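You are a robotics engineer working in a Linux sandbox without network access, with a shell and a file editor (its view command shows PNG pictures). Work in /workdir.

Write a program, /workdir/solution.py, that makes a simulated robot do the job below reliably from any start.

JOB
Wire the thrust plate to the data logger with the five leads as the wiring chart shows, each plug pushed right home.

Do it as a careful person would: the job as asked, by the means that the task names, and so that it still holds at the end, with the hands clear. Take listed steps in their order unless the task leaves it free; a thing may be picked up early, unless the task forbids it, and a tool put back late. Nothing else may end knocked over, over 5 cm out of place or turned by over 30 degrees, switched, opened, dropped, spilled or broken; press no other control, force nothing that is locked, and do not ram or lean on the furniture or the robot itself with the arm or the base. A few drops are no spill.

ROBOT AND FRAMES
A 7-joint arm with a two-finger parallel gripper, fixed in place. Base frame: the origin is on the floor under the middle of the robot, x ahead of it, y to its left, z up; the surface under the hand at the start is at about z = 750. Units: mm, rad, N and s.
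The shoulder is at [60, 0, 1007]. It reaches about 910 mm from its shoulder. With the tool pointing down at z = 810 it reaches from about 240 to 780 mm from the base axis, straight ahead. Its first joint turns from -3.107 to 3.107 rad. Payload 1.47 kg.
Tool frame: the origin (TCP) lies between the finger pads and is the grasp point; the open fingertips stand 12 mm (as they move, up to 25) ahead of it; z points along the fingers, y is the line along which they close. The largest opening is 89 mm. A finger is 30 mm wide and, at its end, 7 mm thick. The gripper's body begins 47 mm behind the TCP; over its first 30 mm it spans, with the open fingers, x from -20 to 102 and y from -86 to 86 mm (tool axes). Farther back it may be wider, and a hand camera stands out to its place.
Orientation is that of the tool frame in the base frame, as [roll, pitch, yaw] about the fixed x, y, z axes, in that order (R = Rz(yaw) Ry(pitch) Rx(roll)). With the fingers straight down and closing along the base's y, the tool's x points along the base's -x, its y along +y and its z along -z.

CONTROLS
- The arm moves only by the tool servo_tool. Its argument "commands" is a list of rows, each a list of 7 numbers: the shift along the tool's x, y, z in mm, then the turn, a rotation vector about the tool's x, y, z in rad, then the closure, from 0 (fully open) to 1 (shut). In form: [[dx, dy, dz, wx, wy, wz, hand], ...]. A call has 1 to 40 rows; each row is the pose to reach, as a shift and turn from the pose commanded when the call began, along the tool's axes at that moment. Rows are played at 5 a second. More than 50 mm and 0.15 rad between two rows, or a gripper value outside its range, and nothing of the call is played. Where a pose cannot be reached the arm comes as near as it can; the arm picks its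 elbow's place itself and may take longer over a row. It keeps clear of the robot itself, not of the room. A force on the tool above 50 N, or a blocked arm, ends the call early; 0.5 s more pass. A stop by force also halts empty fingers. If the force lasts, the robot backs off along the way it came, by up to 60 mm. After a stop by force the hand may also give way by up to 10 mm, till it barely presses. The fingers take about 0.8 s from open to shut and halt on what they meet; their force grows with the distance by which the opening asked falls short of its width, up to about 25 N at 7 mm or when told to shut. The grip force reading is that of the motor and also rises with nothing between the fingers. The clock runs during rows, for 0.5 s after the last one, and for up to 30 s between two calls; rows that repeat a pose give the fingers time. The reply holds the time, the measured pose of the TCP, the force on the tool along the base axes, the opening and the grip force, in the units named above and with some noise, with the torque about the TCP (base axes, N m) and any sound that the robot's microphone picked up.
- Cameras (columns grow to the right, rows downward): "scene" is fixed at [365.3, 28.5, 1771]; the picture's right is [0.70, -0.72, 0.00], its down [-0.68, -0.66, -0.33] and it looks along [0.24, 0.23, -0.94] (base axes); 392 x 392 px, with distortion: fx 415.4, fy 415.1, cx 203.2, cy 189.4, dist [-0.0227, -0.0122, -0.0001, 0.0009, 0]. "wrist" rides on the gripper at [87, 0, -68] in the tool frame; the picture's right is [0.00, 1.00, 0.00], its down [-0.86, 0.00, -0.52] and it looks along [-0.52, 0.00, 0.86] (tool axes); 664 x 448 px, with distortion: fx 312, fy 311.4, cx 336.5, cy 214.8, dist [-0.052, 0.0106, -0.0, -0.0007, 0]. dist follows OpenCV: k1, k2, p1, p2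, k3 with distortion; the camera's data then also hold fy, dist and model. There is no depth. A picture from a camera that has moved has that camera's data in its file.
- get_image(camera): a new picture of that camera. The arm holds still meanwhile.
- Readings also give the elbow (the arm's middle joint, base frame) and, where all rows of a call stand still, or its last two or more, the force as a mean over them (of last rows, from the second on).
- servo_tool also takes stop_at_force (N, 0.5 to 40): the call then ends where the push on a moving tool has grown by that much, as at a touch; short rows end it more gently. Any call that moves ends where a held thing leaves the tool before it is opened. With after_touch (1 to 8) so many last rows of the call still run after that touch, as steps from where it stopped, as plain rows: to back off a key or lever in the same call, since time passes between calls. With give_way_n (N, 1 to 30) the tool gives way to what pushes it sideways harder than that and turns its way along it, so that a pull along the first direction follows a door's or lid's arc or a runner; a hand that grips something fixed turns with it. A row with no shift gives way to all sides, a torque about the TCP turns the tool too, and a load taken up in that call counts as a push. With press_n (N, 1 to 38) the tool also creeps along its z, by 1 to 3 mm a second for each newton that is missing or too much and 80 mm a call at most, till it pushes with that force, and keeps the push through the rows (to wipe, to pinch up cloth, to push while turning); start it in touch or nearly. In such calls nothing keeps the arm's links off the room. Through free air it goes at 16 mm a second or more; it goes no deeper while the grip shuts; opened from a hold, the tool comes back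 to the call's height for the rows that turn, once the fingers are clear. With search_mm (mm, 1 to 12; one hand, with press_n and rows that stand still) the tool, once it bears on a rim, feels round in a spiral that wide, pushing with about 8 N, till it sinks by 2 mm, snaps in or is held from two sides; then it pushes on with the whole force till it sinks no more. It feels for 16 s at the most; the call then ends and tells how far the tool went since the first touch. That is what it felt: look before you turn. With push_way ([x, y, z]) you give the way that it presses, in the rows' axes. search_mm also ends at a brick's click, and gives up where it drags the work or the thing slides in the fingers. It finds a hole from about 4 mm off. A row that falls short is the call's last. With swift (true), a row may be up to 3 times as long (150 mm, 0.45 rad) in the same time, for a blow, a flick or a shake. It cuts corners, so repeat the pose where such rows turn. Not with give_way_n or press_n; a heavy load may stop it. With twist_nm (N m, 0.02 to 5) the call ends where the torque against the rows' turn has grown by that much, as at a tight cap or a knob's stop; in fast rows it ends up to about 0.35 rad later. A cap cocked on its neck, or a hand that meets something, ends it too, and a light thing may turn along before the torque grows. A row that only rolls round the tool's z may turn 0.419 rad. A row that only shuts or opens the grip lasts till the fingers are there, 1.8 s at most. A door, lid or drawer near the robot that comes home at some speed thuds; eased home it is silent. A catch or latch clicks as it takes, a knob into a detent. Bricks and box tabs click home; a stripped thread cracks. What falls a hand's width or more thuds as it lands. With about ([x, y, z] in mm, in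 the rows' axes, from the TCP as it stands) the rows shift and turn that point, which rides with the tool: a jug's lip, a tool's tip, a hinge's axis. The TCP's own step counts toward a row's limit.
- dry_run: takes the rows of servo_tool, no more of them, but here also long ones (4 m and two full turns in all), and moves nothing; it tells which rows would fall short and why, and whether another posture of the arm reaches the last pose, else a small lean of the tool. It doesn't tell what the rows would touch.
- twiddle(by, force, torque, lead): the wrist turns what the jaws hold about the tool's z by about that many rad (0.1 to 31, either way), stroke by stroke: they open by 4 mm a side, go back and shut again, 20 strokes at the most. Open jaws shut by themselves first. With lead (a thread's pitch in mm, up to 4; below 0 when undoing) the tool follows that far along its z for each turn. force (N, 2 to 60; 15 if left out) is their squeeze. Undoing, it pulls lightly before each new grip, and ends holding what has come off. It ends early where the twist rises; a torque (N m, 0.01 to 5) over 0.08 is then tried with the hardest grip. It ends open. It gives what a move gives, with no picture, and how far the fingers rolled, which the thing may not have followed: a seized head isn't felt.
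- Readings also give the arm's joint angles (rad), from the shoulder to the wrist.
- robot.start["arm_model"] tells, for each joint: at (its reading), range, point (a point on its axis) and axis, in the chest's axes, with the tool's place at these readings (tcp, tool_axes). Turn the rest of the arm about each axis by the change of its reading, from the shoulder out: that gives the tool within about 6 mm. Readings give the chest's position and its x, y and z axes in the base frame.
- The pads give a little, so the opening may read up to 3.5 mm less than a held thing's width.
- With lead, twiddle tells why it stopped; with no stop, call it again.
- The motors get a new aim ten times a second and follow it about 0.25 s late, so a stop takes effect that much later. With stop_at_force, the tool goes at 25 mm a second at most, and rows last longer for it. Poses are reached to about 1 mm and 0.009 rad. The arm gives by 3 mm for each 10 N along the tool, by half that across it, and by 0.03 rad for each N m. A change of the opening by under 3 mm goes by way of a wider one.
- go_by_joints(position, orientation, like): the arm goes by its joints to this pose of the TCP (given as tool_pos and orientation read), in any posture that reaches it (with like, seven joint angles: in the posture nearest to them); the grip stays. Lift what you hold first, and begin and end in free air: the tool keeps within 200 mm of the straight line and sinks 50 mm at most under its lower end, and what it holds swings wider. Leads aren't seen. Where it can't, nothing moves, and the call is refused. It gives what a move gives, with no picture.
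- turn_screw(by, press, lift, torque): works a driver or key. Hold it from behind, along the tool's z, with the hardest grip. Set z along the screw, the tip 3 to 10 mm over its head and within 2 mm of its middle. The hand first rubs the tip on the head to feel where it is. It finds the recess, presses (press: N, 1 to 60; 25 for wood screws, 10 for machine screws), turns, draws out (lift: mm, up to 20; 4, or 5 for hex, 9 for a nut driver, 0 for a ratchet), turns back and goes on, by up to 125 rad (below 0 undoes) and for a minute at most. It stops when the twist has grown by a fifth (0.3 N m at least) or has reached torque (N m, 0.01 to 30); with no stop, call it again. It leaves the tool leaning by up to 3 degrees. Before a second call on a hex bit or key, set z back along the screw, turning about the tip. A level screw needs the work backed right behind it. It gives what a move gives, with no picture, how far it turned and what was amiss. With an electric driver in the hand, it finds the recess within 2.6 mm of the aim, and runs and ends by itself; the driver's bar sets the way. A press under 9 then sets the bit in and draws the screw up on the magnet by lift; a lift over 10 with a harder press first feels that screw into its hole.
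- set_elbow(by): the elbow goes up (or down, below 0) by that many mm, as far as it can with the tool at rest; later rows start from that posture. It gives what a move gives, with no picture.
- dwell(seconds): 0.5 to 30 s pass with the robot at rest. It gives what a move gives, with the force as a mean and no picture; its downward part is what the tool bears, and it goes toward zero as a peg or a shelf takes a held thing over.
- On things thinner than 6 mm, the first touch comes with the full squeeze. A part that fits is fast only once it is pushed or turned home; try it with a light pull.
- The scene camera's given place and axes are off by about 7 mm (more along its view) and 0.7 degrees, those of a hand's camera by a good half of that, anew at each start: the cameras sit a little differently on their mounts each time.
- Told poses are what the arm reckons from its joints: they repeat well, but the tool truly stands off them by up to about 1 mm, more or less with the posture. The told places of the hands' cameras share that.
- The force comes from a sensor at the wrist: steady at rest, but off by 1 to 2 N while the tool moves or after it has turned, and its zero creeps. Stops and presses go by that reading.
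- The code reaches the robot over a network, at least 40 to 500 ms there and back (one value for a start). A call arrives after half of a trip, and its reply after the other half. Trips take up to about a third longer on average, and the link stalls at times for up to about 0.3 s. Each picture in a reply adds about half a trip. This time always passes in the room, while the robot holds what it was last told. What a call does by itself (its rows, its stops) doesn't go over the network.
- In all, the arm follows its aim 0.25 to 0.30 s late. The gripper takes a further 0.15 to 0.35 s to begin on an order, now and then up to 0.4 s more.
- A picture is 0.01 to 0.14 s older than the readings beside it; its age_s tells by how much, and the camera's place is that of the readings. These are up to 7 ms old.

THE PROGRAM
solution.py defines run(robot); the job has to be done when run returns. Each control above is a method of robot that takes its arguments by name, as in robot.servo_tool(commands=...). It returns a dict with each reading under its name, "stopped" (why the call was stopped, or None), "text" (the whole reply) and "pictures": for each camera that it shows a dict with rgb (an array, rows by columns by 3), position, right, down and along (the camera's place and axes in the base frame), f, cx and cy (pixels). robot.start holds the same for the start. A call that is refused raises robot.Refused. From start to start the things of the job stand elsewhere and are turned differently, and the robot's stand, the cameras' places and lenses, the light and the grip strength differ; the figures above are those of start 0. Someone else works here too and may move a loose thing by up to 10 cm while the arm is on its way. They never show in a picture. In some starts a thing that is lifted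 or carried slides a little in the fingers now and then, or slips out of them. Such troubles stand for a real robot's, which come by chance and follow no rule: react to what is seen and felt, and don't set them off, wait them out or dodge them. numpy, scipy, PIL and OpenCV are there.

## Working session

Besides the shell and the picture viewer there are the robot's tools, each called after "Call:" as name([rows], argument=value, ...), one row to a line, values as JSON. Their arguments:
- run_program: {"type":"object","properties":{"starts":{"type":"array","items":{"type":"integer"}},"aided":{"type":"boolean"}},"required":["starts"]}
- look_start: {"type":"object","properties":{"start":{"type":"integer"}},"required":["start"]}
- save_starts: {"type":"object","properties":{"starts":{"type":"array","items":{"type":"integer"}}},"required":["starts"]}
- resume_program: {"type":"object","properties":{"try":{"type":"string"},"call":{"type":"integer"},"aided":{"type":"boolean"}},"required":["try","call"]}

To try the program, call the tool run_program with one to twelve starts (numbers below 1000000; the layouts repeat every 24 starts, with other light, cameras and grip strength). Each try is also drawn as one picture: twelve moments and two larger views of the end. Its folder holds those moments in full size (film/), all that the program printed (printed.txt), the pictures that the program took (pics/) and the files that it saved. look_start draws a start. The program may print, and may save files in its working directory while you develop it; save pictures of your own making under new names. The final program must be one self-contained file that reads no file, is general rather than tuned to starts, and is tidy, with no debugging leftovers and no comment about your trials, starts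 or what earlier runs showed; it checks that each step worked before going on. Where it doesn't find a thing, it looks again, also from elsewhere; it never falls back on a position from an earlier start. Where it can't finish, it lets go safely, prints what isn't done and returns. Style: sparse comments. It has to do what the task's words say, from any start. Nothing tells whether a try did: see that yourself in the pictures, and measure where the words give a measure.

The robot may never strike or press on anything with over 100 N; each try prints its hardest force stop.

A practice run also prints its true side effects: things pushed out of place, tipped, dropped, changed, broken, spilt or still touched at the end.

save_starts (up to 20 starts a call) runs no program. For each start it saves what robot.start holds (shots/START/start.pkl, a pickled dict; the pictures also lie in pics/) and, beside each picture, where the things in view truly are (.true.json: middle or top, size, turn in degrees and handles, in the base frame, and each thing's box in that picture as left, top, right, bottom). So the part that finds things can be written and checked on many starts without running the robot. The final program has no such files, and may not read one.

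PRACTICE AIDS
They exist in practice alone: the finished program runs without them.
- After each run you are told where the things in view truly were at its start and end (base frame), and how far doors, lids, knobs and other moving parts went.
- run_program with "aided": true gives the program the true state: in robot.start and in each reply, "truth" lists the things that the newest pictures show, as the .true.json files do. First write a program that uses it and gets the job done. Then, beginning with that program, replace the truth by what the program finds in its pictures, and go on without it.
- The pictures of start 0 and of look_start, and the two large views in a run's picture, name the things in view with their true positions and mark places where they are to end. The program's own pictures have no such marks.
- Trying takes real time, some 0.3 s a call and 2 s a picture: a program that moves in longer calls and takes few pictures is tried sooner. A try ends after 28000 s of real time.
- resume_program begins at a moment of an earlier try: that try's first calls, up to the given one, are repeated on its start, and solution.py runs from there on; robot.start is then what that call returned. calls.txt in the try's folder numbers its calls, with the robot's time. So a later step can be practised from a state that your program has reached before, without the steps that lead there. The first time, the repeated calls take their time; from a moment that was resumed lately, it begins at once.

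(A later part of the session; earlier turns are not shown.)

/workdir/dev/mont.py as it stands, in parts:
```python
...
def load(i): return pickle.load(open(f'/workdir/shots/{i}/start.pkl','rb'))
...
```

View /workdir/view/a.png

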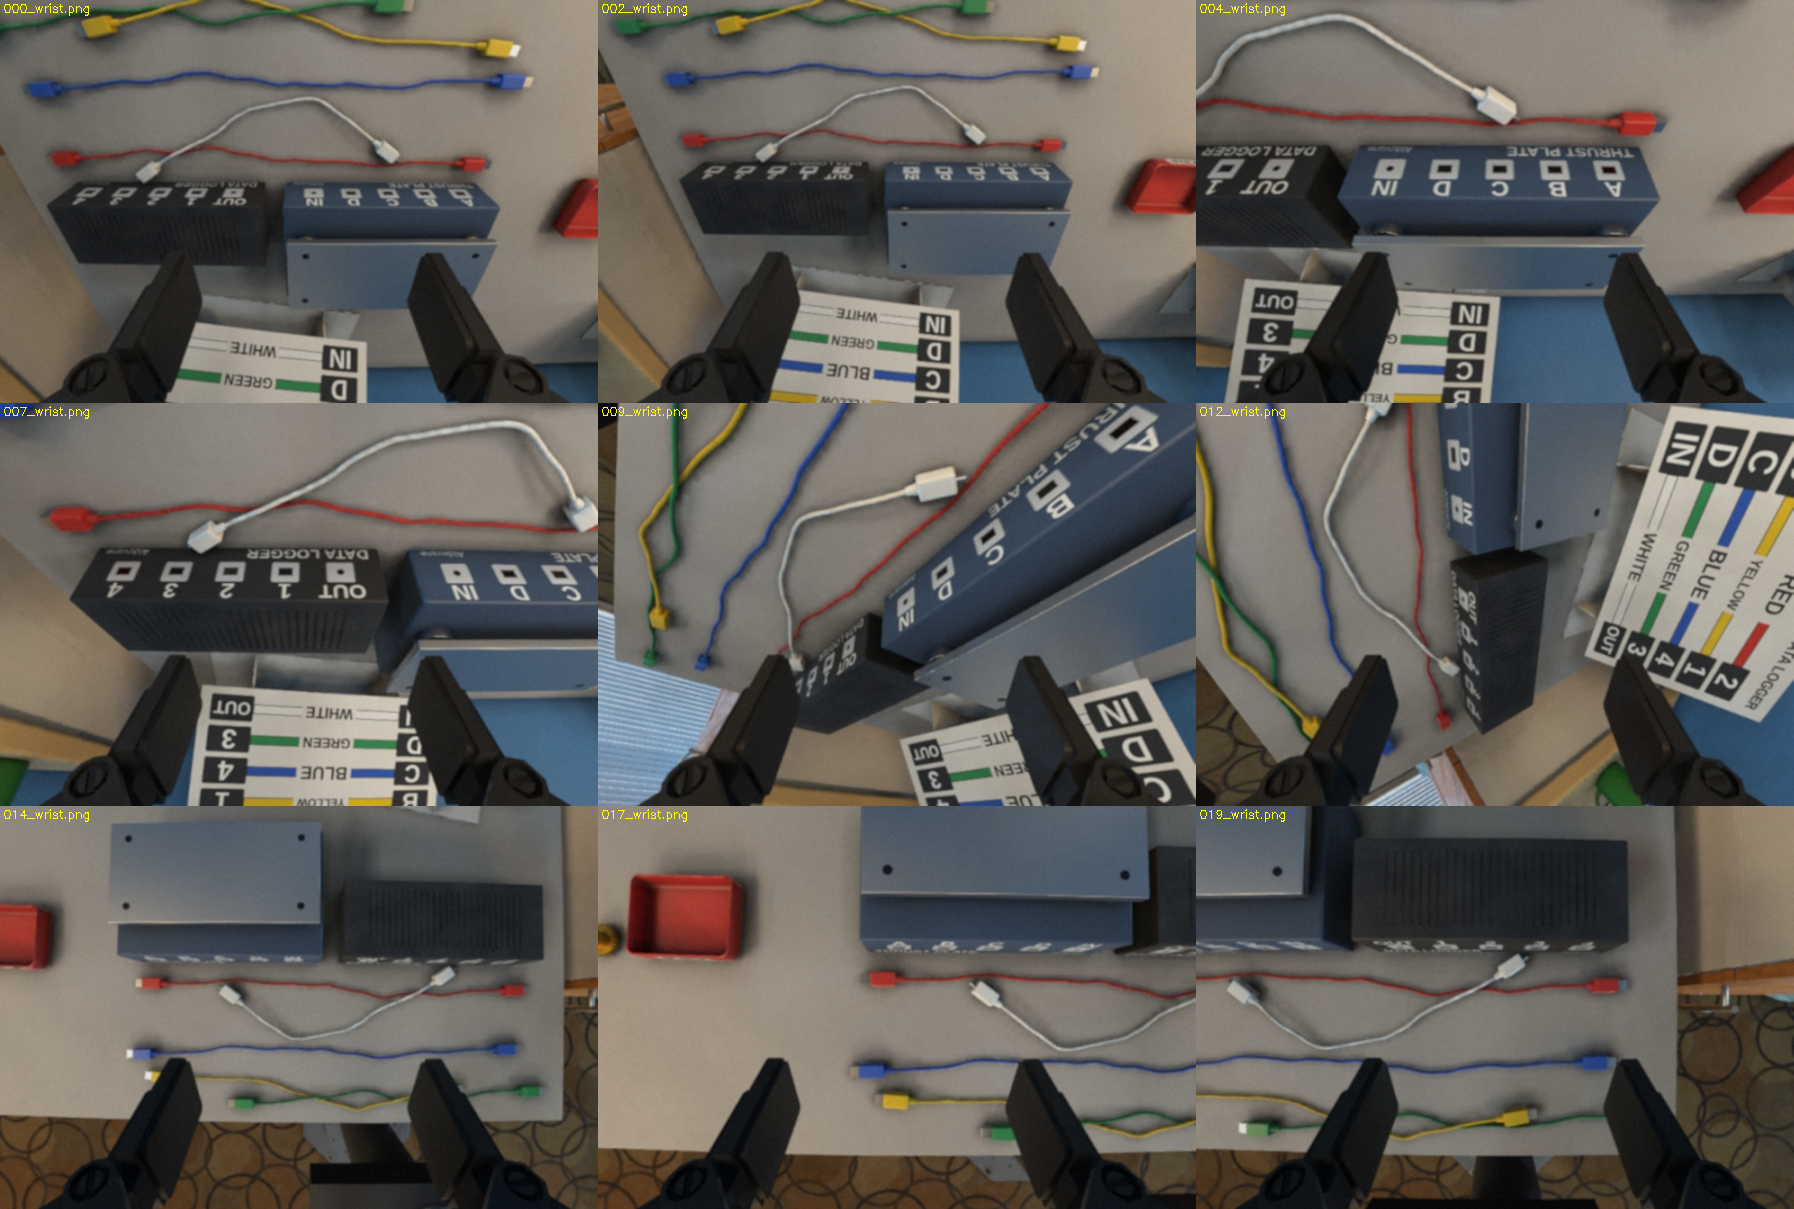

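```bash
cd /workdir && mkdir -p src && cat > src/a_head.py <<'E'
"""Wire the thrust plate to the data logger as the wiring chart shows."""
import cv2
import numpy as np
from scipy import ndimage
from scipy.optimize import least_squares
from scipy.spatial.transform import Rotation

UP = np.array([0., 0., 1.])
TABLE = 750.
SOCKET_RISE, SOCKET_PITCH = 33., 52.


def turn(axis, angle):
    return Rotation.from_euler(axis, angle).as_matrix()


def heading(yaw):
    return np.array([np.cos(yaw), np.sin(yaw), 0.])


def wrap(angle):
    return (angle + np.pi) % (2 * np.pi) - np.pi


class View:
    """A picture with its camera; mount corrects the camera's told pose."""

    def __init__(self, picture, mount=np.zeros(6)):
        self.picture = picture
        self.rgb = np.asarray(picture['rgb'])
        u, _, vt = np.linalg.svd(np.array([picture[k] for k in ('right', 'down', 'along')], float).T)
        axes = u @ vt
        self.at = np.array(picture['position'], float) + axes @ mount[:3]
        self.axes = axes @ Rotation.from_rotvec(mount[3:]).as_matrix()
        self.K = np.array([[picture['f'], 0, picture['cx']],
                           [0, picture.get('fy', picture['f']), picture['cy']], [0, 0, 1.]])
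        self.dist = np.array(picture.get('dist', np.zeros(5)), float)

    def project(self, points):
        q = (np.asarray(points, float) - self.at) @ self.axes
        depth = np.maximum(q[..., 2], 1e-3)
        x, y = np.clip(q[..., 0] / depth, -1.6, 1.6), np.clip(q[..., 1] / depth, -1.6, 1.6)
        k1, k2, p1, p2, k3 = self.dist
        r2 = x * x + y * y
        k = 1 + r2 * (k1 + r2 * (k2 + r2 * k3))
        return np.stack([self.K[0, 0] * (x * k + 2 * p1 * x * y + p2 * (r2 + 2 * x * x)) + self.K[0, 2],
                         self.K[1, 1] * (y * k + p1 * (r2 + 2 * y * y) + 2 * p2 * x * y) + self.K[1, 2]], -1)

    def inside(self, pixels, margin=0):
        height, width = self.rgb.shape[:2]
        return ((pixels[..., 0] >= margin) & (pixels[..., 0] <= width - 1 - margin)
                & (pixels[..., 1] >= margin) & (pixels[..., 1] <= height - 1 - margin))

    def at_height(self, pixels, z):
        pixels = np.asarray(pixels, float)
        flat = cv2.undistortPoints(pixels.reshape(-1, 1, 2), self.K, self.dist).reshape(pixels.shape)
        rays = np.concatenate([flat, np.ones_like(flat[..., :1])], -1) @ self.axes.T
        return self.at + rays * ((z - self.at[2]) / np.minimum(rays[..., 2], -1e-3))[..., None]

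    def sample(self, points, image=None):
        """The picture's values at a 2-D array of points."""
        pixels = self.project(points).astype(np.float32)
        return cv2.remap(self.rgb if image is None else image, pixels, None, cv2.INTER_LINEAR)

    def grey(self):
        return self.rgb.astype(np.float32).mean(2)

E
cat > src/b_sockets.py <<'E'

# Sockets

def bezel_pattern(round_hole, step):
    u, v = np.meshgrid(np.arange(-17, 17.01, step), np.arange(14, -14.01, -step))
    outer = np.maximum(np.abs(u) - 13, np.abs(v) - 12)
    hole = np.hypot(u, v) - 3.1 if round_hole else np.maximum(np.abs(u) - 6.6, np.abs(v) - 4.8)
    return np.clip(.5 - np.maximum(outer, -hole) / 2.5, 0, 1).astype(np.float32)


def match_socket(view, grey, centre, yaw, round_hole, reach, step):
    """How well a socket shows within reach of centre, and where."""
    across = heading(yaw - np.pi / 2)
    u, v = np.meshgrid(np.arange(-17 - reach, 17.01 + reach, step), np.arange(14 + reach, -14.01 - reach, -step))
    points = centre + u[..., None] * across + v[..., None] * UP
    if not view.inside(view.project(points[::len(u) - 1, ::u.shape[1] - 1])).all():
        return -1., centre
    score = cv2.matchTemplate(view.sample(points, grey), bezel_pattern(round_hole, step), cv2.TM_CCOEFF_NORMED)
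    row, col = np.unravel_index(score.argmax(), score.shape)

    def peak(line, k):
        if not 0 < k < len(line) - 1:
            return k
        return k + .5 * (line[k - 1] - line[k + 1]) / min(line[k - 1] - 2 * line[k] + line[k + 1], -1e-9)

    return float(score[row, col]), (centre + across * (peak(score[row], col) * step - reach)
                                    + UP * (reach - peak(score[:, col], row) * step))


class Unit:
    """A box with five sockets in a row; number 0 is the round one, side tells where the others lie."""

    def __init__(self, origin, yaw, side):
        self.origin, self.yaw, self.side = np.array(origin, float), yaw, side

    def socket(self, number):
        return self.origin + heading(self.yaw + self.side * np.pi / 2) * SOCKET_PITCH * number


def find_units(view):
    """The units whose socket rows show in the view, by side (+1 thrust plate, -1 data logger)."""
    grey, level = view.grey(), TABLE + SOCKET_RISE
    soft = cv2.GaussianBlur(grey, (0, 0), 1.)
    dark = cv2.GaussianBlur(cv2.morphologyEx(soft, cv2.MORPH_BLACKHAT, np.ones((9, 25), np.uint8)), (0, 0), 1.2)
    rows, cols = np.nonzero((dark == ndimage.maximum_filter(dark, 7)) & (dark > 10))
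    spots = []
    for centre in view.at_height(np.c_[cols, rows], level) if len(rows) else []:
        if np.linalg.norm(centre - view.at) < 700:
            score, place = max((match_socket(view, grey, centre, 0., shape, 3, 1.) for shape in (0, 1)),
                               key=lambda m: m[0])
            place = view.at_height(view.project(place), level)
            if score > .55 and all(np.linalg.norm(place - s) > 10 for s in spots):
                spots.append(place)
    best = {}
    for a in spots:
        for b in spots:
            gap = b - a
            steps = round(gap[1] / SOCKET_PITCH)
            if not 1 <= steps <= 4 or abs(np.linalg.norm(gap) / steps - SOCKET_PITCH) > 3:
                continue
            yaw = np.arctan2(gap[1], gap[0]) - np.pi / 2
            scores = {(k, shape): match_socket(view, grey, a + gap * k / steps, yaw, shape, 3, 1.)[0]
                      for k in range(steps - 4, 5) for shape in (0, 1)}
            for first in range(steps - 4, 1):
                for side, end in ((1, first), (-1, first + 4)):
                    row = [scores[k, int(k == end)] for k in range(first, first + 5)]
                    if scores[end, 1] > scores[end, 0] and min(row) > .4 and np.mean(row) > best.get(side, (.6,))[0]:
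                        best[side] = np.mean(row), Unit(a + gap * end / steps, yaw, side)
    return {side: unit for side, (_, unit) in best.items()}


def sight_sockets(view, units, reach):
    grey, seen = view.grey(), []
    for side, unit in units.items():
        for number in range(5):
            centre = unit.socket(number)
            ray = centre - view.at
            if ray @ heading(unit.yaw) > .33 * np.linalg.norm(ray):
                score, place = match_socket(view, grey, centre, unit.yaw, number == 0, reach, .5)
                if score > .78:
                    seen.append((side, number, view.project(place)))
    return seen


def calibrate(pictures, units, mount):
    """Fit the camera's mount and the units' poses to the sockets in several pictures."""
    sides = sorted(units)

    def unpack(x):
        return x[:6], {s: Unit([*x[7 + 3 * k:9 + 3 * k], x[6]], x[9 + 3 * k], s) for k, s in enumerate(sides)}

    def misses(x, sightings):
        mount, units = unpack(x)
        out = [mount[:3] / 12, mount[3:] / .02]
        for picture, seen in zip(pictures, sightings):
            if seen:
                pixels = View(picture, mount).project([units[s].socket(n) for s, n, _ in seen])
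                out.append((pixels - [p for _, _, p in seen]).ravel())
        return np.concatenate(out)

    x = np.r_[mount, units[sides[0]].origin[2], np.ravel([[*units[s].origin[:2], units[s].yaw] for s in sides])]
    for reach in (16, 8, 3):
        sightings = [sight_sockets(View(p, mount), units, reach) for p in pictures]
        fit = least_squares(misses, x, loss='soft_l1', x_scale='jac', args=(sightings,))
        x = fit.x
        mount, units = unpack(x)
    return mount, units, float(np.sqrt(np.mean(fit.fun[6:] ** 2))), [len(s) for s in sightings]

E
cat > dev/t2.py <<'E'
import pickle,time,sys
exec(open('src/a_head.py').read()+open('src/b_sockets.py').read())
np.set_printoptions(precision=1,suppress=True,linewidth=200)
for i in range(12):
    log=pickle.load(open(f'runs/004_start{i}/log.pkl','rb'))
    pics=[l['pictures']['wrist'] for l in log]
    t=time.time()
    U={}
    found=[]
    for k in (0,1,2):
        u=find_units(View(pics[k])); found.append(sorted(u)); U.update(u)
    t1=time.time()-t
    for SOCKET_PITCH in (51.5,52,52.5):
        m,U2,rms,n=calibrate(pics[:5],U,np.zeros(6))
        if SOCKET_PITCH==52: s=(m[:3],m[3:]*1000,[(U2[s].origin,round(np.degrees(U2[s].yaw),1)) for s in U2],n)
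        print('%.2f'%rms,end=' ')
    SOCKET_PITCH=52
    po=log[0]['pose']; R=Rotation.from_euler('xyz',po['orientation']).as_matrix()
    print(i,found,'%.1f'%t1,*s,(pics[0]['position']-po['tool_pos'])@R)
E
python3 dev/t2.py | sed 's/np.float64//g; s/array//g'
```

```text
0.24 0.12 0.28 0 [[-1, 1], [-1, 1], [-1, 1]] 9.4 [-2.1  3.8 -2.1] [-0.7 -0.4  2.1] [(([632.6, 132.7, 784.1]), (-0.1)), (([ 632.3, -127.3,  784.1]), (-0.1))] [9, 5, 9, 9, 9] [ 86.5  -0.9 -67.9]
0.60 0.37 0.39 1 [[-1, 1], [-1, 1], [-1]] 6.7 [ 2.3 -1.6 -2. ] [-1.  -2.6  3.6] [(([580.8, 233.4, 782.5]), (0.1)), (([580.4, 346.3, 782.5]), (0.5))] [10, 9, 7, 8, 5] [ 87.2   0.2 -67.8]
0.29 0.14 0.37 2 [[-1, 1], [-1, 1], [-1]] 9.0 [ 0.   1.5 -5.7] [-5.7 -2.3 -2.5] [(([632.4, 182.6, 783.7]), (-0.1)), (([632.5, 294.3, 783.7]), (-0.1))] [10, 9, 9, 8, 6] [ 86.7  -0.3 -67.7]
0.28 0.08 0.35 3 [[-1, 1], [-1, 1], [-1, 1]] 5.8 [-0.9 -1.8 -2. ] [-1.4  1.3 -4.2] [(([531.7, 133.2, 784. ]), (-0.1)), (([ 531.5, -126.8,  784. ]), (-0.0))] [9, 1, 9, 3, 3] [ 86.8  -0.8 -67.8]
0.31 0.13 0.31 4 [[-1, 1], [-1, 1], [-1, 1]] 7.3 [-3.1 -0.5  0.9] [ 0.6  4.1 -6.9] [(([582.7, 185.1, 785. ]), (0.0)), (([582.9, -74.9, 785. ]), (0.1))] [9, 5, 9, 9, 9] [ 86.5   0.9 -67.5]
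0.38 0.10 0.39 5 [[-1, 1], [], [-1]] 7.5 [ 2.3 -2.9  7.1] [-2.5 -2.3  0.6] [(([532.1, 284.3, 784.3]), (0.1)), (([532.1, 396.3, 784.3]), (0.1))] [10, 8, 5, 6, 4] [ 86.9   0.9 -67.6]
0.34 0.12 0.17 6 [[-1, 1], [-1, 1], [-1, 1]] 9.0 [-1.5  0.6  3.5] [-0.8  3.6 -4.3] [(([633.3, 134.2, 785.7]), (0.0)), (([ 633.5, -125.9,  785.7]), (0.1))] [9, 5, 9, 9, 9] [ 86.1   0.1 -67.5]
0.29 0.08 0.33 7 [[-1, 1], [-1, 1], [-1]] 10.9 [ 0.7 -0.1 -6.9] [-5.4  6.5 -2.7] [(([631.5, 183.1, 783.8]), (0.1)), (([631.6, 295.1, 783.8]), (-0.0))] [10, 9, 9, 8, 6] [ 86.9  -0.5 -67.7]
0.34 0.15 0.40 8 [[-1, 1], [-1, 1], [-1]] 8.8 [ 2.8  2.  -5.1] [-2.6 10.2 -4.2] [(([581. , 232.6, 784.2]), (-0.0)), (([581. , 344.7, 784.2]), (0.0))] [10, 9, 7, 8, 5] [ 87.   -1.3 -67.6]
0.37 0.13 0.37 9 [[-1, 1], [-1, 1], [-1]] 8.8 [ 1.4  4.7 -1.2] [ 1.   4.3 -1.4] [(([581.6, 184. , 784.1]), (0.0)), (([581.4, 296. , 784.1]), (0.1))] [10, 8, 8, 8, 6] [ 87.3   0.1 -67.9]
0.31 0.06 0.26 10 [[-1, 1], [-1, 1], [-1, 1]] 7.7 [-0.8 -1.2  2.1] [ 2.2 -0.5  1.4] [(([581.5, 183.8, 783.4]), (0.0)), (([581.7, -76.1, 783.4]), (0.1))] [9, 5, 9, 9, 9] [ 87.9  -0.5 -67.7]
0.28 0.12 0.26 11 [[-1, 1], [-1, 1], [-1, 1]] 8.2 [-1.1  1.8 -3.5] [-3.4  2.4  8. ] [(([631.7, 184.1, 784.8]), (-0.0)), (([631.6, -75.9, 784.8]), (0.0))] [9, 7, 9, 9, 9] [ 86.5   0.7 -67.7]
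```

```bash
cd /workdir && python3 - <<'E'
s=open('src/b_sockets.py').read()
s=s.replace("""                    if scores[end, 1] > scores[end, 0] and min(row) > .4 and np.mean(row) > best.get(side, (.6,))[0]:""","""                    other = [scores[k, int(k != end)] for k in range(first, first + 5)]
                    if (np.greater(row, other).all() and min(row) > .55
                            and np.mean(row) > best.get(side, (.7,))[0]):""")
s=s.replace("(dark > 10))","(dark > 18))")
open('src/b_sockets.py','w').write(s)
s=open('src/a_head.py').read().replace("33., 52.","34., 52.")
open('src/a_head.py','w').write(s)
E
python3 dev/t2.py | sed 's/np.float64//g; s/array//g' | cut -c1-190
cat > dev/exp_base.py <<'E'
import pickle
np.set_printoptions(precision=1, suppress=True, linewidth=200)
LOG = open('log.txt', 'w')
def say(*a):
    print(*a, file=LOG, flush=True)
def hand_axes(yaw, pitch=0., roll=0.):
    return turn('z', yaw) @ turn('x', roll) @ turn('y', -pitch) @ np.diag([1., -1., -1.])
class Arm:
    def __init__(s, robot):
        s.r = robot; s.last = robot.start; s.sync(); s.g = 0.; s.log = []
    def sync(s):
        s.p = np.array(s.last['tool_pos'], float); s.R = Rotation.from_euler('xyz', s.last['orientation']).as_matrix()
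    def report(s, tag):
        r = s.last
        Rm = Rotation.from_euler('xyz', r['orientation']).as_matrix()
        say(tag, 't', r['time'], 'pos', r['tool_pos'], 'err', np.array(r['tool_pos']) - s.p, Rotation.from_matrix(Rm @ s.R.T).as_rotvec() * 1000, 'F', r['contact_force'], r.get('mean force', ''), 'w', r['gripper_width'], r['gripper_force'], r['stopped'] or '', {k: v for k, v in r.items() if k not in KNOWN} or '')
    def go(s, p=None, R=None, w=None, step=40., hold=1, tag='', **kw):
        p = s.p if p is None else np.array(p, float); R = s.R if R is None else R
        g = s.g if w is None else float(np.clip(1 - w / 88.9, 0, 1))
        d = s.R.T @ (p - s.p); v = Rotation.from_matrix(s.R.T @ R).as_rotvec()
        n = max(1, int(np.ceil(max(np.linalg.norm(d) / step, np.linalg.norm(v) / .13))))
        rows = [[*(d * k / n), *(v * k / n), g] for k in range(1, n + 1)]
        rows += [rows[-1]] * hold
        s.last = s.r.servo_tool(commands=[[float(v) for v in r] for r in rows], **kw)
        s.p, s.R, s.g = p, R, g
        s.report(tag)
        if s.last['stopped'] or 'press_n' in kw: s.sync()
        return s.last
    def jump(s, p, R, like):
        s.last = s.r.go_by_joints(position=[float(v) for v in p], orientation=[float(v) for v in Rotation.from_matrix(R).as_euler('xyz')], like=like)
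        s.p = np.array(p, float); s.R = R
    def look(s, tag=''):
        r = s.r.get_image(camera='wrist'); r['pose'] = s.last; r['tag'] = tag
        s.log.append(r); s.truth = r.get('truth')
        return r['pictures']['wrist']
KNOWN = {'stopped', 'text', 'time', 'tool_pos', 'orientation', 'contact_force', 'torque', 'gripper_width', 'gripper_force', 'joint angles', 'elbow', "joints allow a turn about the tool's z of", 'chest position', 'chest axes', 'truth', 'pictures', 'mean force'}
NEG = [0.4, 0, 0.2, 1.6, 0, 1.5, -2.5]; MID = [0.4, 0, 0., 1.6, 0, 1.5, 0.]
def survey(a):
    N = turn('z', np.pi)
    a.jump([420, 230, 1120], hand_axes(0) @ N, NEG)
    pics = [a.look()]
    U = find_units(View(pics[0])); truth = a.truth
    c = (U[1].origin + U[-1].origin) / 2
    a.jump(c + [-110, 150, 130], hand_axes(0, .4) @ N, NEG); pics.append(a.look())
    a.jump(c + [-110, -150, 130], hand_axes(0, .4) @ N, NEG); pics.append(a.look())
    a.jump(c + [-140, 0, 230], hand_axes(0, .6) @ turn('z', -np.pi / 2), [0.4, 0, 0, 1.6, 0, 1.0, -1.2]); pics.append(a.look())
    a.jump(c + [-130, 150, 200], hand_axes(0, 1.1), MID); pics.append(a.look())
    m, U, rms, n = calibrate(pics, U, np.zeros(6))
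    say('calib', m[:3], m[3:] * 1000, [(U[s].origin, U[s].yaw) for s in U], rms, n)
    return m, U, truth
def true_plug(truth, col, side):
    th = truth['things'] if isinstance(truth, dict) and 'things' in truth else truth
    if isinstance(th, dict): th = th['wrist']
    if isinstance(th, dict): th = th['things']
    ps = sorted([t for t in th if t['name'] == col + ' plug'], key=lambda t: t['centre'][1])
    t = ps[-1 if side > 0 else 0]
    return np.array(t['centre'], float), np.radians(t['yaw']) - np.pi / 2
E
python3 -c "
import pickle
l=pickle.load(open('runs/004_start0/log.pkl','rb'))
print(str(l[0]['truth'])[:300])"
```

```text
0.32 0.11 0.33 0 [[-1, 1], [1], [-1]] 8.2 [-2.5  4.1 -2.4] [0.  0.2 2.1] [(([632.5, 132.6, 784.1]), (-0.1)), (([632.8, 244.6, 784.1]), (-0.0))] [10, 8, 9, 9, 7] [ 86.5  -0.9 -67.9]
0.60 0.37 0.39 1 [[-1, 1], [1], [-1]] 6.9 [ 2.3 -1.6 -2. ] [-1.  -2.6  3.6] [(([580.8, 233.4, 782.5]), (0.1)), (([580.4, 346.3, 782.5]), (0.5))] [10, 9, 7, 8, 5] [ 87.2   0.2 -67.8]
0.29 0.14 0.37 2 [[-1, 1], [1], [-1]] 8.5 [ 0.   1.5 -5.7] [-5.7 -2.3 -2.5] [(([632.4, 182.6, 783.7]), (-0.1)), (([632.5, 294.3, 783.7]), (-0.1))] [10, 9, 9, 8, 6] [ 86.7  -0.3 -67.7]
0.43 0.09 0.41 3 [[-1, 1], [1], [-1]] 5.7 [-1.1 -2.6 -1.6] [-2.9  1.6 -3.9] [(([531.8, 133.1, 783.5]), (-0.1)), (([531.8, 245.3, 783.5]), (0.0))] [10, 6, 8, 6, 4] [ 86.8  -0.8 -67.8]
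0.39 0.13 0.36 4 [[-1, 1], [1], [-1]] 5.9 [-3.2 -0.4  0.9] [ 0.8  4.  -6.7] [(([582.5, 185.1, 785. ]), (0.0)), (([582.4, 297.2, 785. ]), (0.0))] [10, 8, 7, 8, 6] [ 86.5   0.9 -67.5]
0.38 0.10 0.39 5 [[-1, 1], [], [-1]] 6.3 [ 2.4 -2.9  7.1] [-2.8 -2.3  0.6] [(([532.1, 284.3, 784.2]), (0.0)), (([532.1, 396.3, 784.2]), (0.1))] [10, 8, 5, 5, 4] [ 86.9   0.9 -67.6]
0.42 0.14 0.25 6 [[-1, 1], [1], [-1]] 8.3 [-1.7  0.5  4.2] [-0.6  3.9 -5. ] [(([633.5, 134.2, 785.3]), (0.0)), (([632.9, 246.9, 785.3]), (0.2))] [10, 8, 9, 9, 7] [ 86.1   0.1 -67.5]
0.29 0.08 0.33 7 [[-1, 1], [1], [-1]] 10.1 [ 0.7 -0.1 -6.9] [-5.4  6.5 -2.7] [(([631.5, 183.1, 783.8]), (0.1)), (([631.6, 295.1, 783.8]), (-0.0))] [10, 9, 9, 8, 6] [ 86.9  -0.5 -67.7]
0.34 0.15 0.40 8 [[-1, 1], [1], [-1]] 7.8 [ 2.8  2.  -5.1] [-2.6 10.2 -4.2] [(([581. , 232.6, 784.2]), (-0.0)), (([581. , 344.7, 784.2]), (0.0))] [10, 9, 7, 8, 5] [ 87.   -1.3 -67.6]
0.37 0.13 0.37 9 [[-1, 1], [1], [-1]] 7.7 [ 1.4  4.7 -1.2] [ 1.   4.3 -1.4] [(([581.6, 184. , 784.1]), (0.0)), (([581.4, 296. , 784.1]), (0.1))] [10, 8, 8, 8, 6] [ 87.3   0.1 -67.9]
0.36 0.08 0.35 10 [[-1, 1], [1], [-1]] 7.0 [-1.  -1.7  2.3] [ 1.2 -0.3  1.6] [(([581.5, 183.7, 783.2]), (0.0)), (([581.4, 295.9, 783.2]), (0.1))] [10, 8, 8, 8, 6] [ 87.9  -0.5 -67.7]
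0.34 0.15 0.34 11 [[-1, 1], [1], [-1]] 8.3 [-1.3  0.8 -2.5] [-5.3  2.8  7.9] [(([631.9, 184. , 784. ]), (-0.0)), (([631.9, 296.3, 784. ]), (0.1))] [10, 9, 9, 8, 6] [ 86.5   0.7 -67.7]
[{'name': 'white lead', 'centre': [596.0, 149.0, 753.0], 'corners': [[588.0, -21.0, 757.0], [603.0, 319.0, 757.0], [603.0, 319.0, 757.0], [588.0, -21.0, 757.0]], 'top_z': 757.0}, {'name': 'white plug', 'centre': [604.0, 342.0, 757.0], 'size': [17.0, 15.0, 50.0], 'yaw': 177.0, 'tilt': 90, 'foot_top_z
```

```bash
cd /workdir && cat > dev/e1.py <<'E'

def run(robot):
    a = Arm(robot)
    m, U, truth = survey(a)
    th = np.radians(20)
    for col, side, num in (('yellow', -1, 1), ('yellow', 1, 3), ('white', -1, 0), ('white', 1, 0)):
        a.jump([430, 230, 1050], hand_axes(0, .55), MID); a.look('over')
        c, yaw = true_plug(a.truth, col, side); c[2] = 757.5
        R = hand_axes(yaw, th); ax = heading(yaw)
        Ta, Tn = 12.5 - 15 * np.cos(th), -5.5 + 15 * np.sin(th)
        tcp = c + ax * Ta + UP * Tn - R[:, 2] * 25
        off = R.T @ (c + ax * 15 - tcp)
        a.go(tcp + [0, 0, 100], R, w=30, tag='above'); a.look('above')
        a.go(tcp + [0, 0, 25], tag='low'); a.look('low')
        a.go(tcp, stop_at_force=5, tag='down')
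        a.go(w=0, hold=3, tag='close'); a.look('closed')
        a.go(a.p + [0, 0, 60], step=15, tag='lift'); a.look('lifted')
        u = U[side]; R2 = hand_axes(u.yaw, th); f = heading(u.yaw)
        home = u.socket(num) - R2 @ off
        a.go(home - f * 70 + [0, 0, 40], R2, step=20, tag='carry'); a.look('carried')
        a.go(home - f * 45, step=20, tag='pre45'); a.look('pre45')
        a.go(home - f * 18, step=20, hold=3, tag='pre'); a.look('pre')
        for d in (13, 11, 9, 7, 5, 3, 1, 0, -1, -2, -3):
            r = a.go(home - f * d, hold=2, tag='in %d' % d)
            if np.linalg.norm(r['mean force']) > 22: break
        a.look('in')
        a.go(a.p - f * 3, hold=2, tag='back')
        a.go(w=28, hold=3, tag='open')
        a.go(a.p - R2[:, 2] * 30, tag='up'); a.look('up')
        a.go(a.p + [-30, 0, 80], tag='up')
    a.jump([430, 230, 1050], hand_axes(0, .55), MID); a.look('over')
    pickle.dump(a.log, open('log.pkl', 'wb'))
E
cat src/a_head.py src/b_sockets.py dev/exp_base.py dev/e1.py > solution.py
```

```text
(no output)
```

Call:
run_program(starts=[10], aided=true)

```text
start 10: the program crashed; ended at 14 s after 9 calls; force stops 0; side effects: none; picture: runs/005_start10/film.png
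truly, at the start (base frame, mm): white lead middle [522.0, 221.0, 753.0]; white plug middle [523.0, 414.0, 757.0], turned -180.0 degrees; white plug middle [519.0, 29.0, 757.0], turned -1.0 degrees; red lead middle [537.0, 234.0, 753.0]; red plug middle [525.0, 528.0, 757.0], turned -176.0 degrees; red plug middle [547.0, -60.0, 757.0], turned 2.0 degrees; green lead middle [466.0, 273.0, 753.0]; green plug middle [462.0, 508.0, 757.0], turned -179.0 degrees; green plug middle [469.0, 39.0, 757.0], turned 1.0 degrees; blue lead middle [430.0, 261.0, 753.0]; blue plug middle [414.0, 555.0, 757.0], turned -177.0 degrees; blue plug middle [445.0, -33.0, 757.0], turned 3.0 degrees; yellow lead middle [394.0, 198.0, 753.0]; yellow plug middle [395.0, 432.0, 757.0], turned 180.0 degrees; yellow plug middle [393.0, -37.0, 757.0], turned 0.0 degrees
truly, at the end (base frame, mm): white lead middle [522.0, 221.0, 753.0]; white plug middle [523.0, 414.0, 757.0], turned -180.0 degrees; white plug middle [519.0, 29.0, 757.0], turned -1.0 degrees; red lead middle [537.0, 234.0, 753.0]; red plug middle [525.0, 528.0, 757.0], turned -176.0 degrees; red plug middle [547.0, -60.0, 757.0], turned 2.0 degrees; green lead middle [466.0, 273.0, 753.0]; green plug middle [462.0, 508.0, 757.0], turned -179.0 degrees; green plug middle [469.0, 39.0, 757.0], turned 1.0 degrees; blue lead middle [430.0, 261.0, 753.0]; blue plug middle [414.0, 555.0, 757.0], turned -177.0 degrees; blue plug middle [445.0, -33.0, 757.0], turned 3.0 degrees; yellow lead middle [394.0, 198.0, 753.0]; yellow plug middle [395.0, 432.0, 757.0], turned 180.0 degrees; yellow plug middle [393.0, -37.0, 757.0], turned 0.0 degrees
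Traceback (most recent call last):
  File "solution.py", line 238, in run
    m, U, truth = survey(a)
                  ~~~~~~^^^
  File "solution.py", line 224, in survey
    a.jump(c + [-130, 150, 200], hand_axes(0, 1.1), MID); pics.append(a.look())
    ~~~~~~^^^^^^^^^^^^^^^^^^^^^^^^^^^^^^^^^^^^^^^^^^^^^^
  File "solution.py", line 207, in jump
    s.last = s.r.go_by_joints(position=[float(v) for v in p], orientation=[float(v) for v in Rotation.from_matrix(R).as_euler('xyz')], like=like)
             ~~~~~~~~~~~~~~~~^^^^^^^^^^^^^^^^^^^^^^^^^^^^^^^^^^^^^^^^^^^^^^^^^^^^^^^^^^^^^^^^^^^^^^^^^^^^^^^^^^^^^^^^^^^^^^^^^^^^^^^^^^^^^^^^^^^^
Refused: it found no way there; nothing moved
```

```bash
cd /workdir && python3 - <<'E'
s=open('dev/exp_base.py').read()
s=s.replace("a.jump(c + [-130, 150, 200], hand_axes(0, 1.1), MID); pics.append(a.look())","a.go(c + [-100, 150, 180], hand_axes(0, 1.0), tag='cal'); say(a.last['joint angles']); pics.append(a.look())")
open('dev/exp_base.py','w').write(s)
s=open('dev/e1.py').read().replace("a.jump([430, 230, 1050], hand_axes(0, .55), MID)","a.go([430, 230, 1050], hand_axes(0, .45), tag='over')")
open('dev/e1.py','w').write(s)
E
cat src/a_head.py src/b_sockets.py dev/exp_base.py dev/e1.py > solution.py
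```

```text
(no output)
```

Call:
run_program(starts=[10], aided=true)

```text
start 10: the program ran to its end; ended at 205 s after 146 calls; force stops 0; side effects: none; picture: runs/006_start10/film.png
truly, at the start (base frame, mm): white lead middle [522.0, 221.0, 753.0]; white plug middle [523.0, 414.0, 757.0], turned -180.0 degrees; white plug middle [519.0, 29.0, 757.0], turned -1.0 degrees; red lead middle [537.0, 234.0, 753.0]; red plug middle [525.0, 528.0, 757.0], turned -176.0 degrees; red plug middle [547.0, -60.0, 757.0], turned 2.0 degrees; green lead middle [466.0, 273.0, 753.0]; green plug middle [462.0, 508.0, 757.0], turned -179.0 degrees; green plug middle [469.0, 39.0, 757.0], turned 1.0 degrees; blue lead middle [430.0, 261.0, 753.0]; blue plug middle [414.0, 555.0, 757.0], turned -177.0 degrees; blue plug middle [445.0, -33.0, 757.0], turned 3.0 degrees; yellow lead middle [394.0, 198.0, 753.0]; yellow plug middle [395.0, 432.0, 757.0], turned 180.0 degrees; yellow plug middle [393.0, -37.0, 757.0], turned 0.0 degrees
truly, at the end (base frame, mm): white lead middle [479.0, 269.0, 758.0]; white plug middle [519.0, 441.0, 757.0], turned 162.0 degrees; white plug middle [559.0, 181.0, 780.0], turned 97.0 degrees; red lead middle [536.0, 235.0, 753.0]; red plug middle [525.0, 528.0, 757.0], turned -174.0 degrees; red plug middle [546.0, -59.0, 757.0], turned 6.0 degrees; green lead middle [465.0, 273.0, 753.0]; green plug middle [462.0, 508.0, 757.0], turned -179.0 degrees; green plug middle [469.0, 39.0, 757.0], turned 1.0 degrees; blue lead middle [430.0, 261.0, 753.0]; blue plug middle [414.0, 555.0, 757.0], turned -177.0 degrees; blue plug middle [445.0, -33.0, 757.0], turned 3.0 degrees; yellow lead middle [473.0, 287.0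, 764.0]; yellow plug middle [564.0, 452.0, 784.0], turned 91.0 degrees; yellow plug middle [564.0, 132.0, 784.0], turned 90.0 degrees
```

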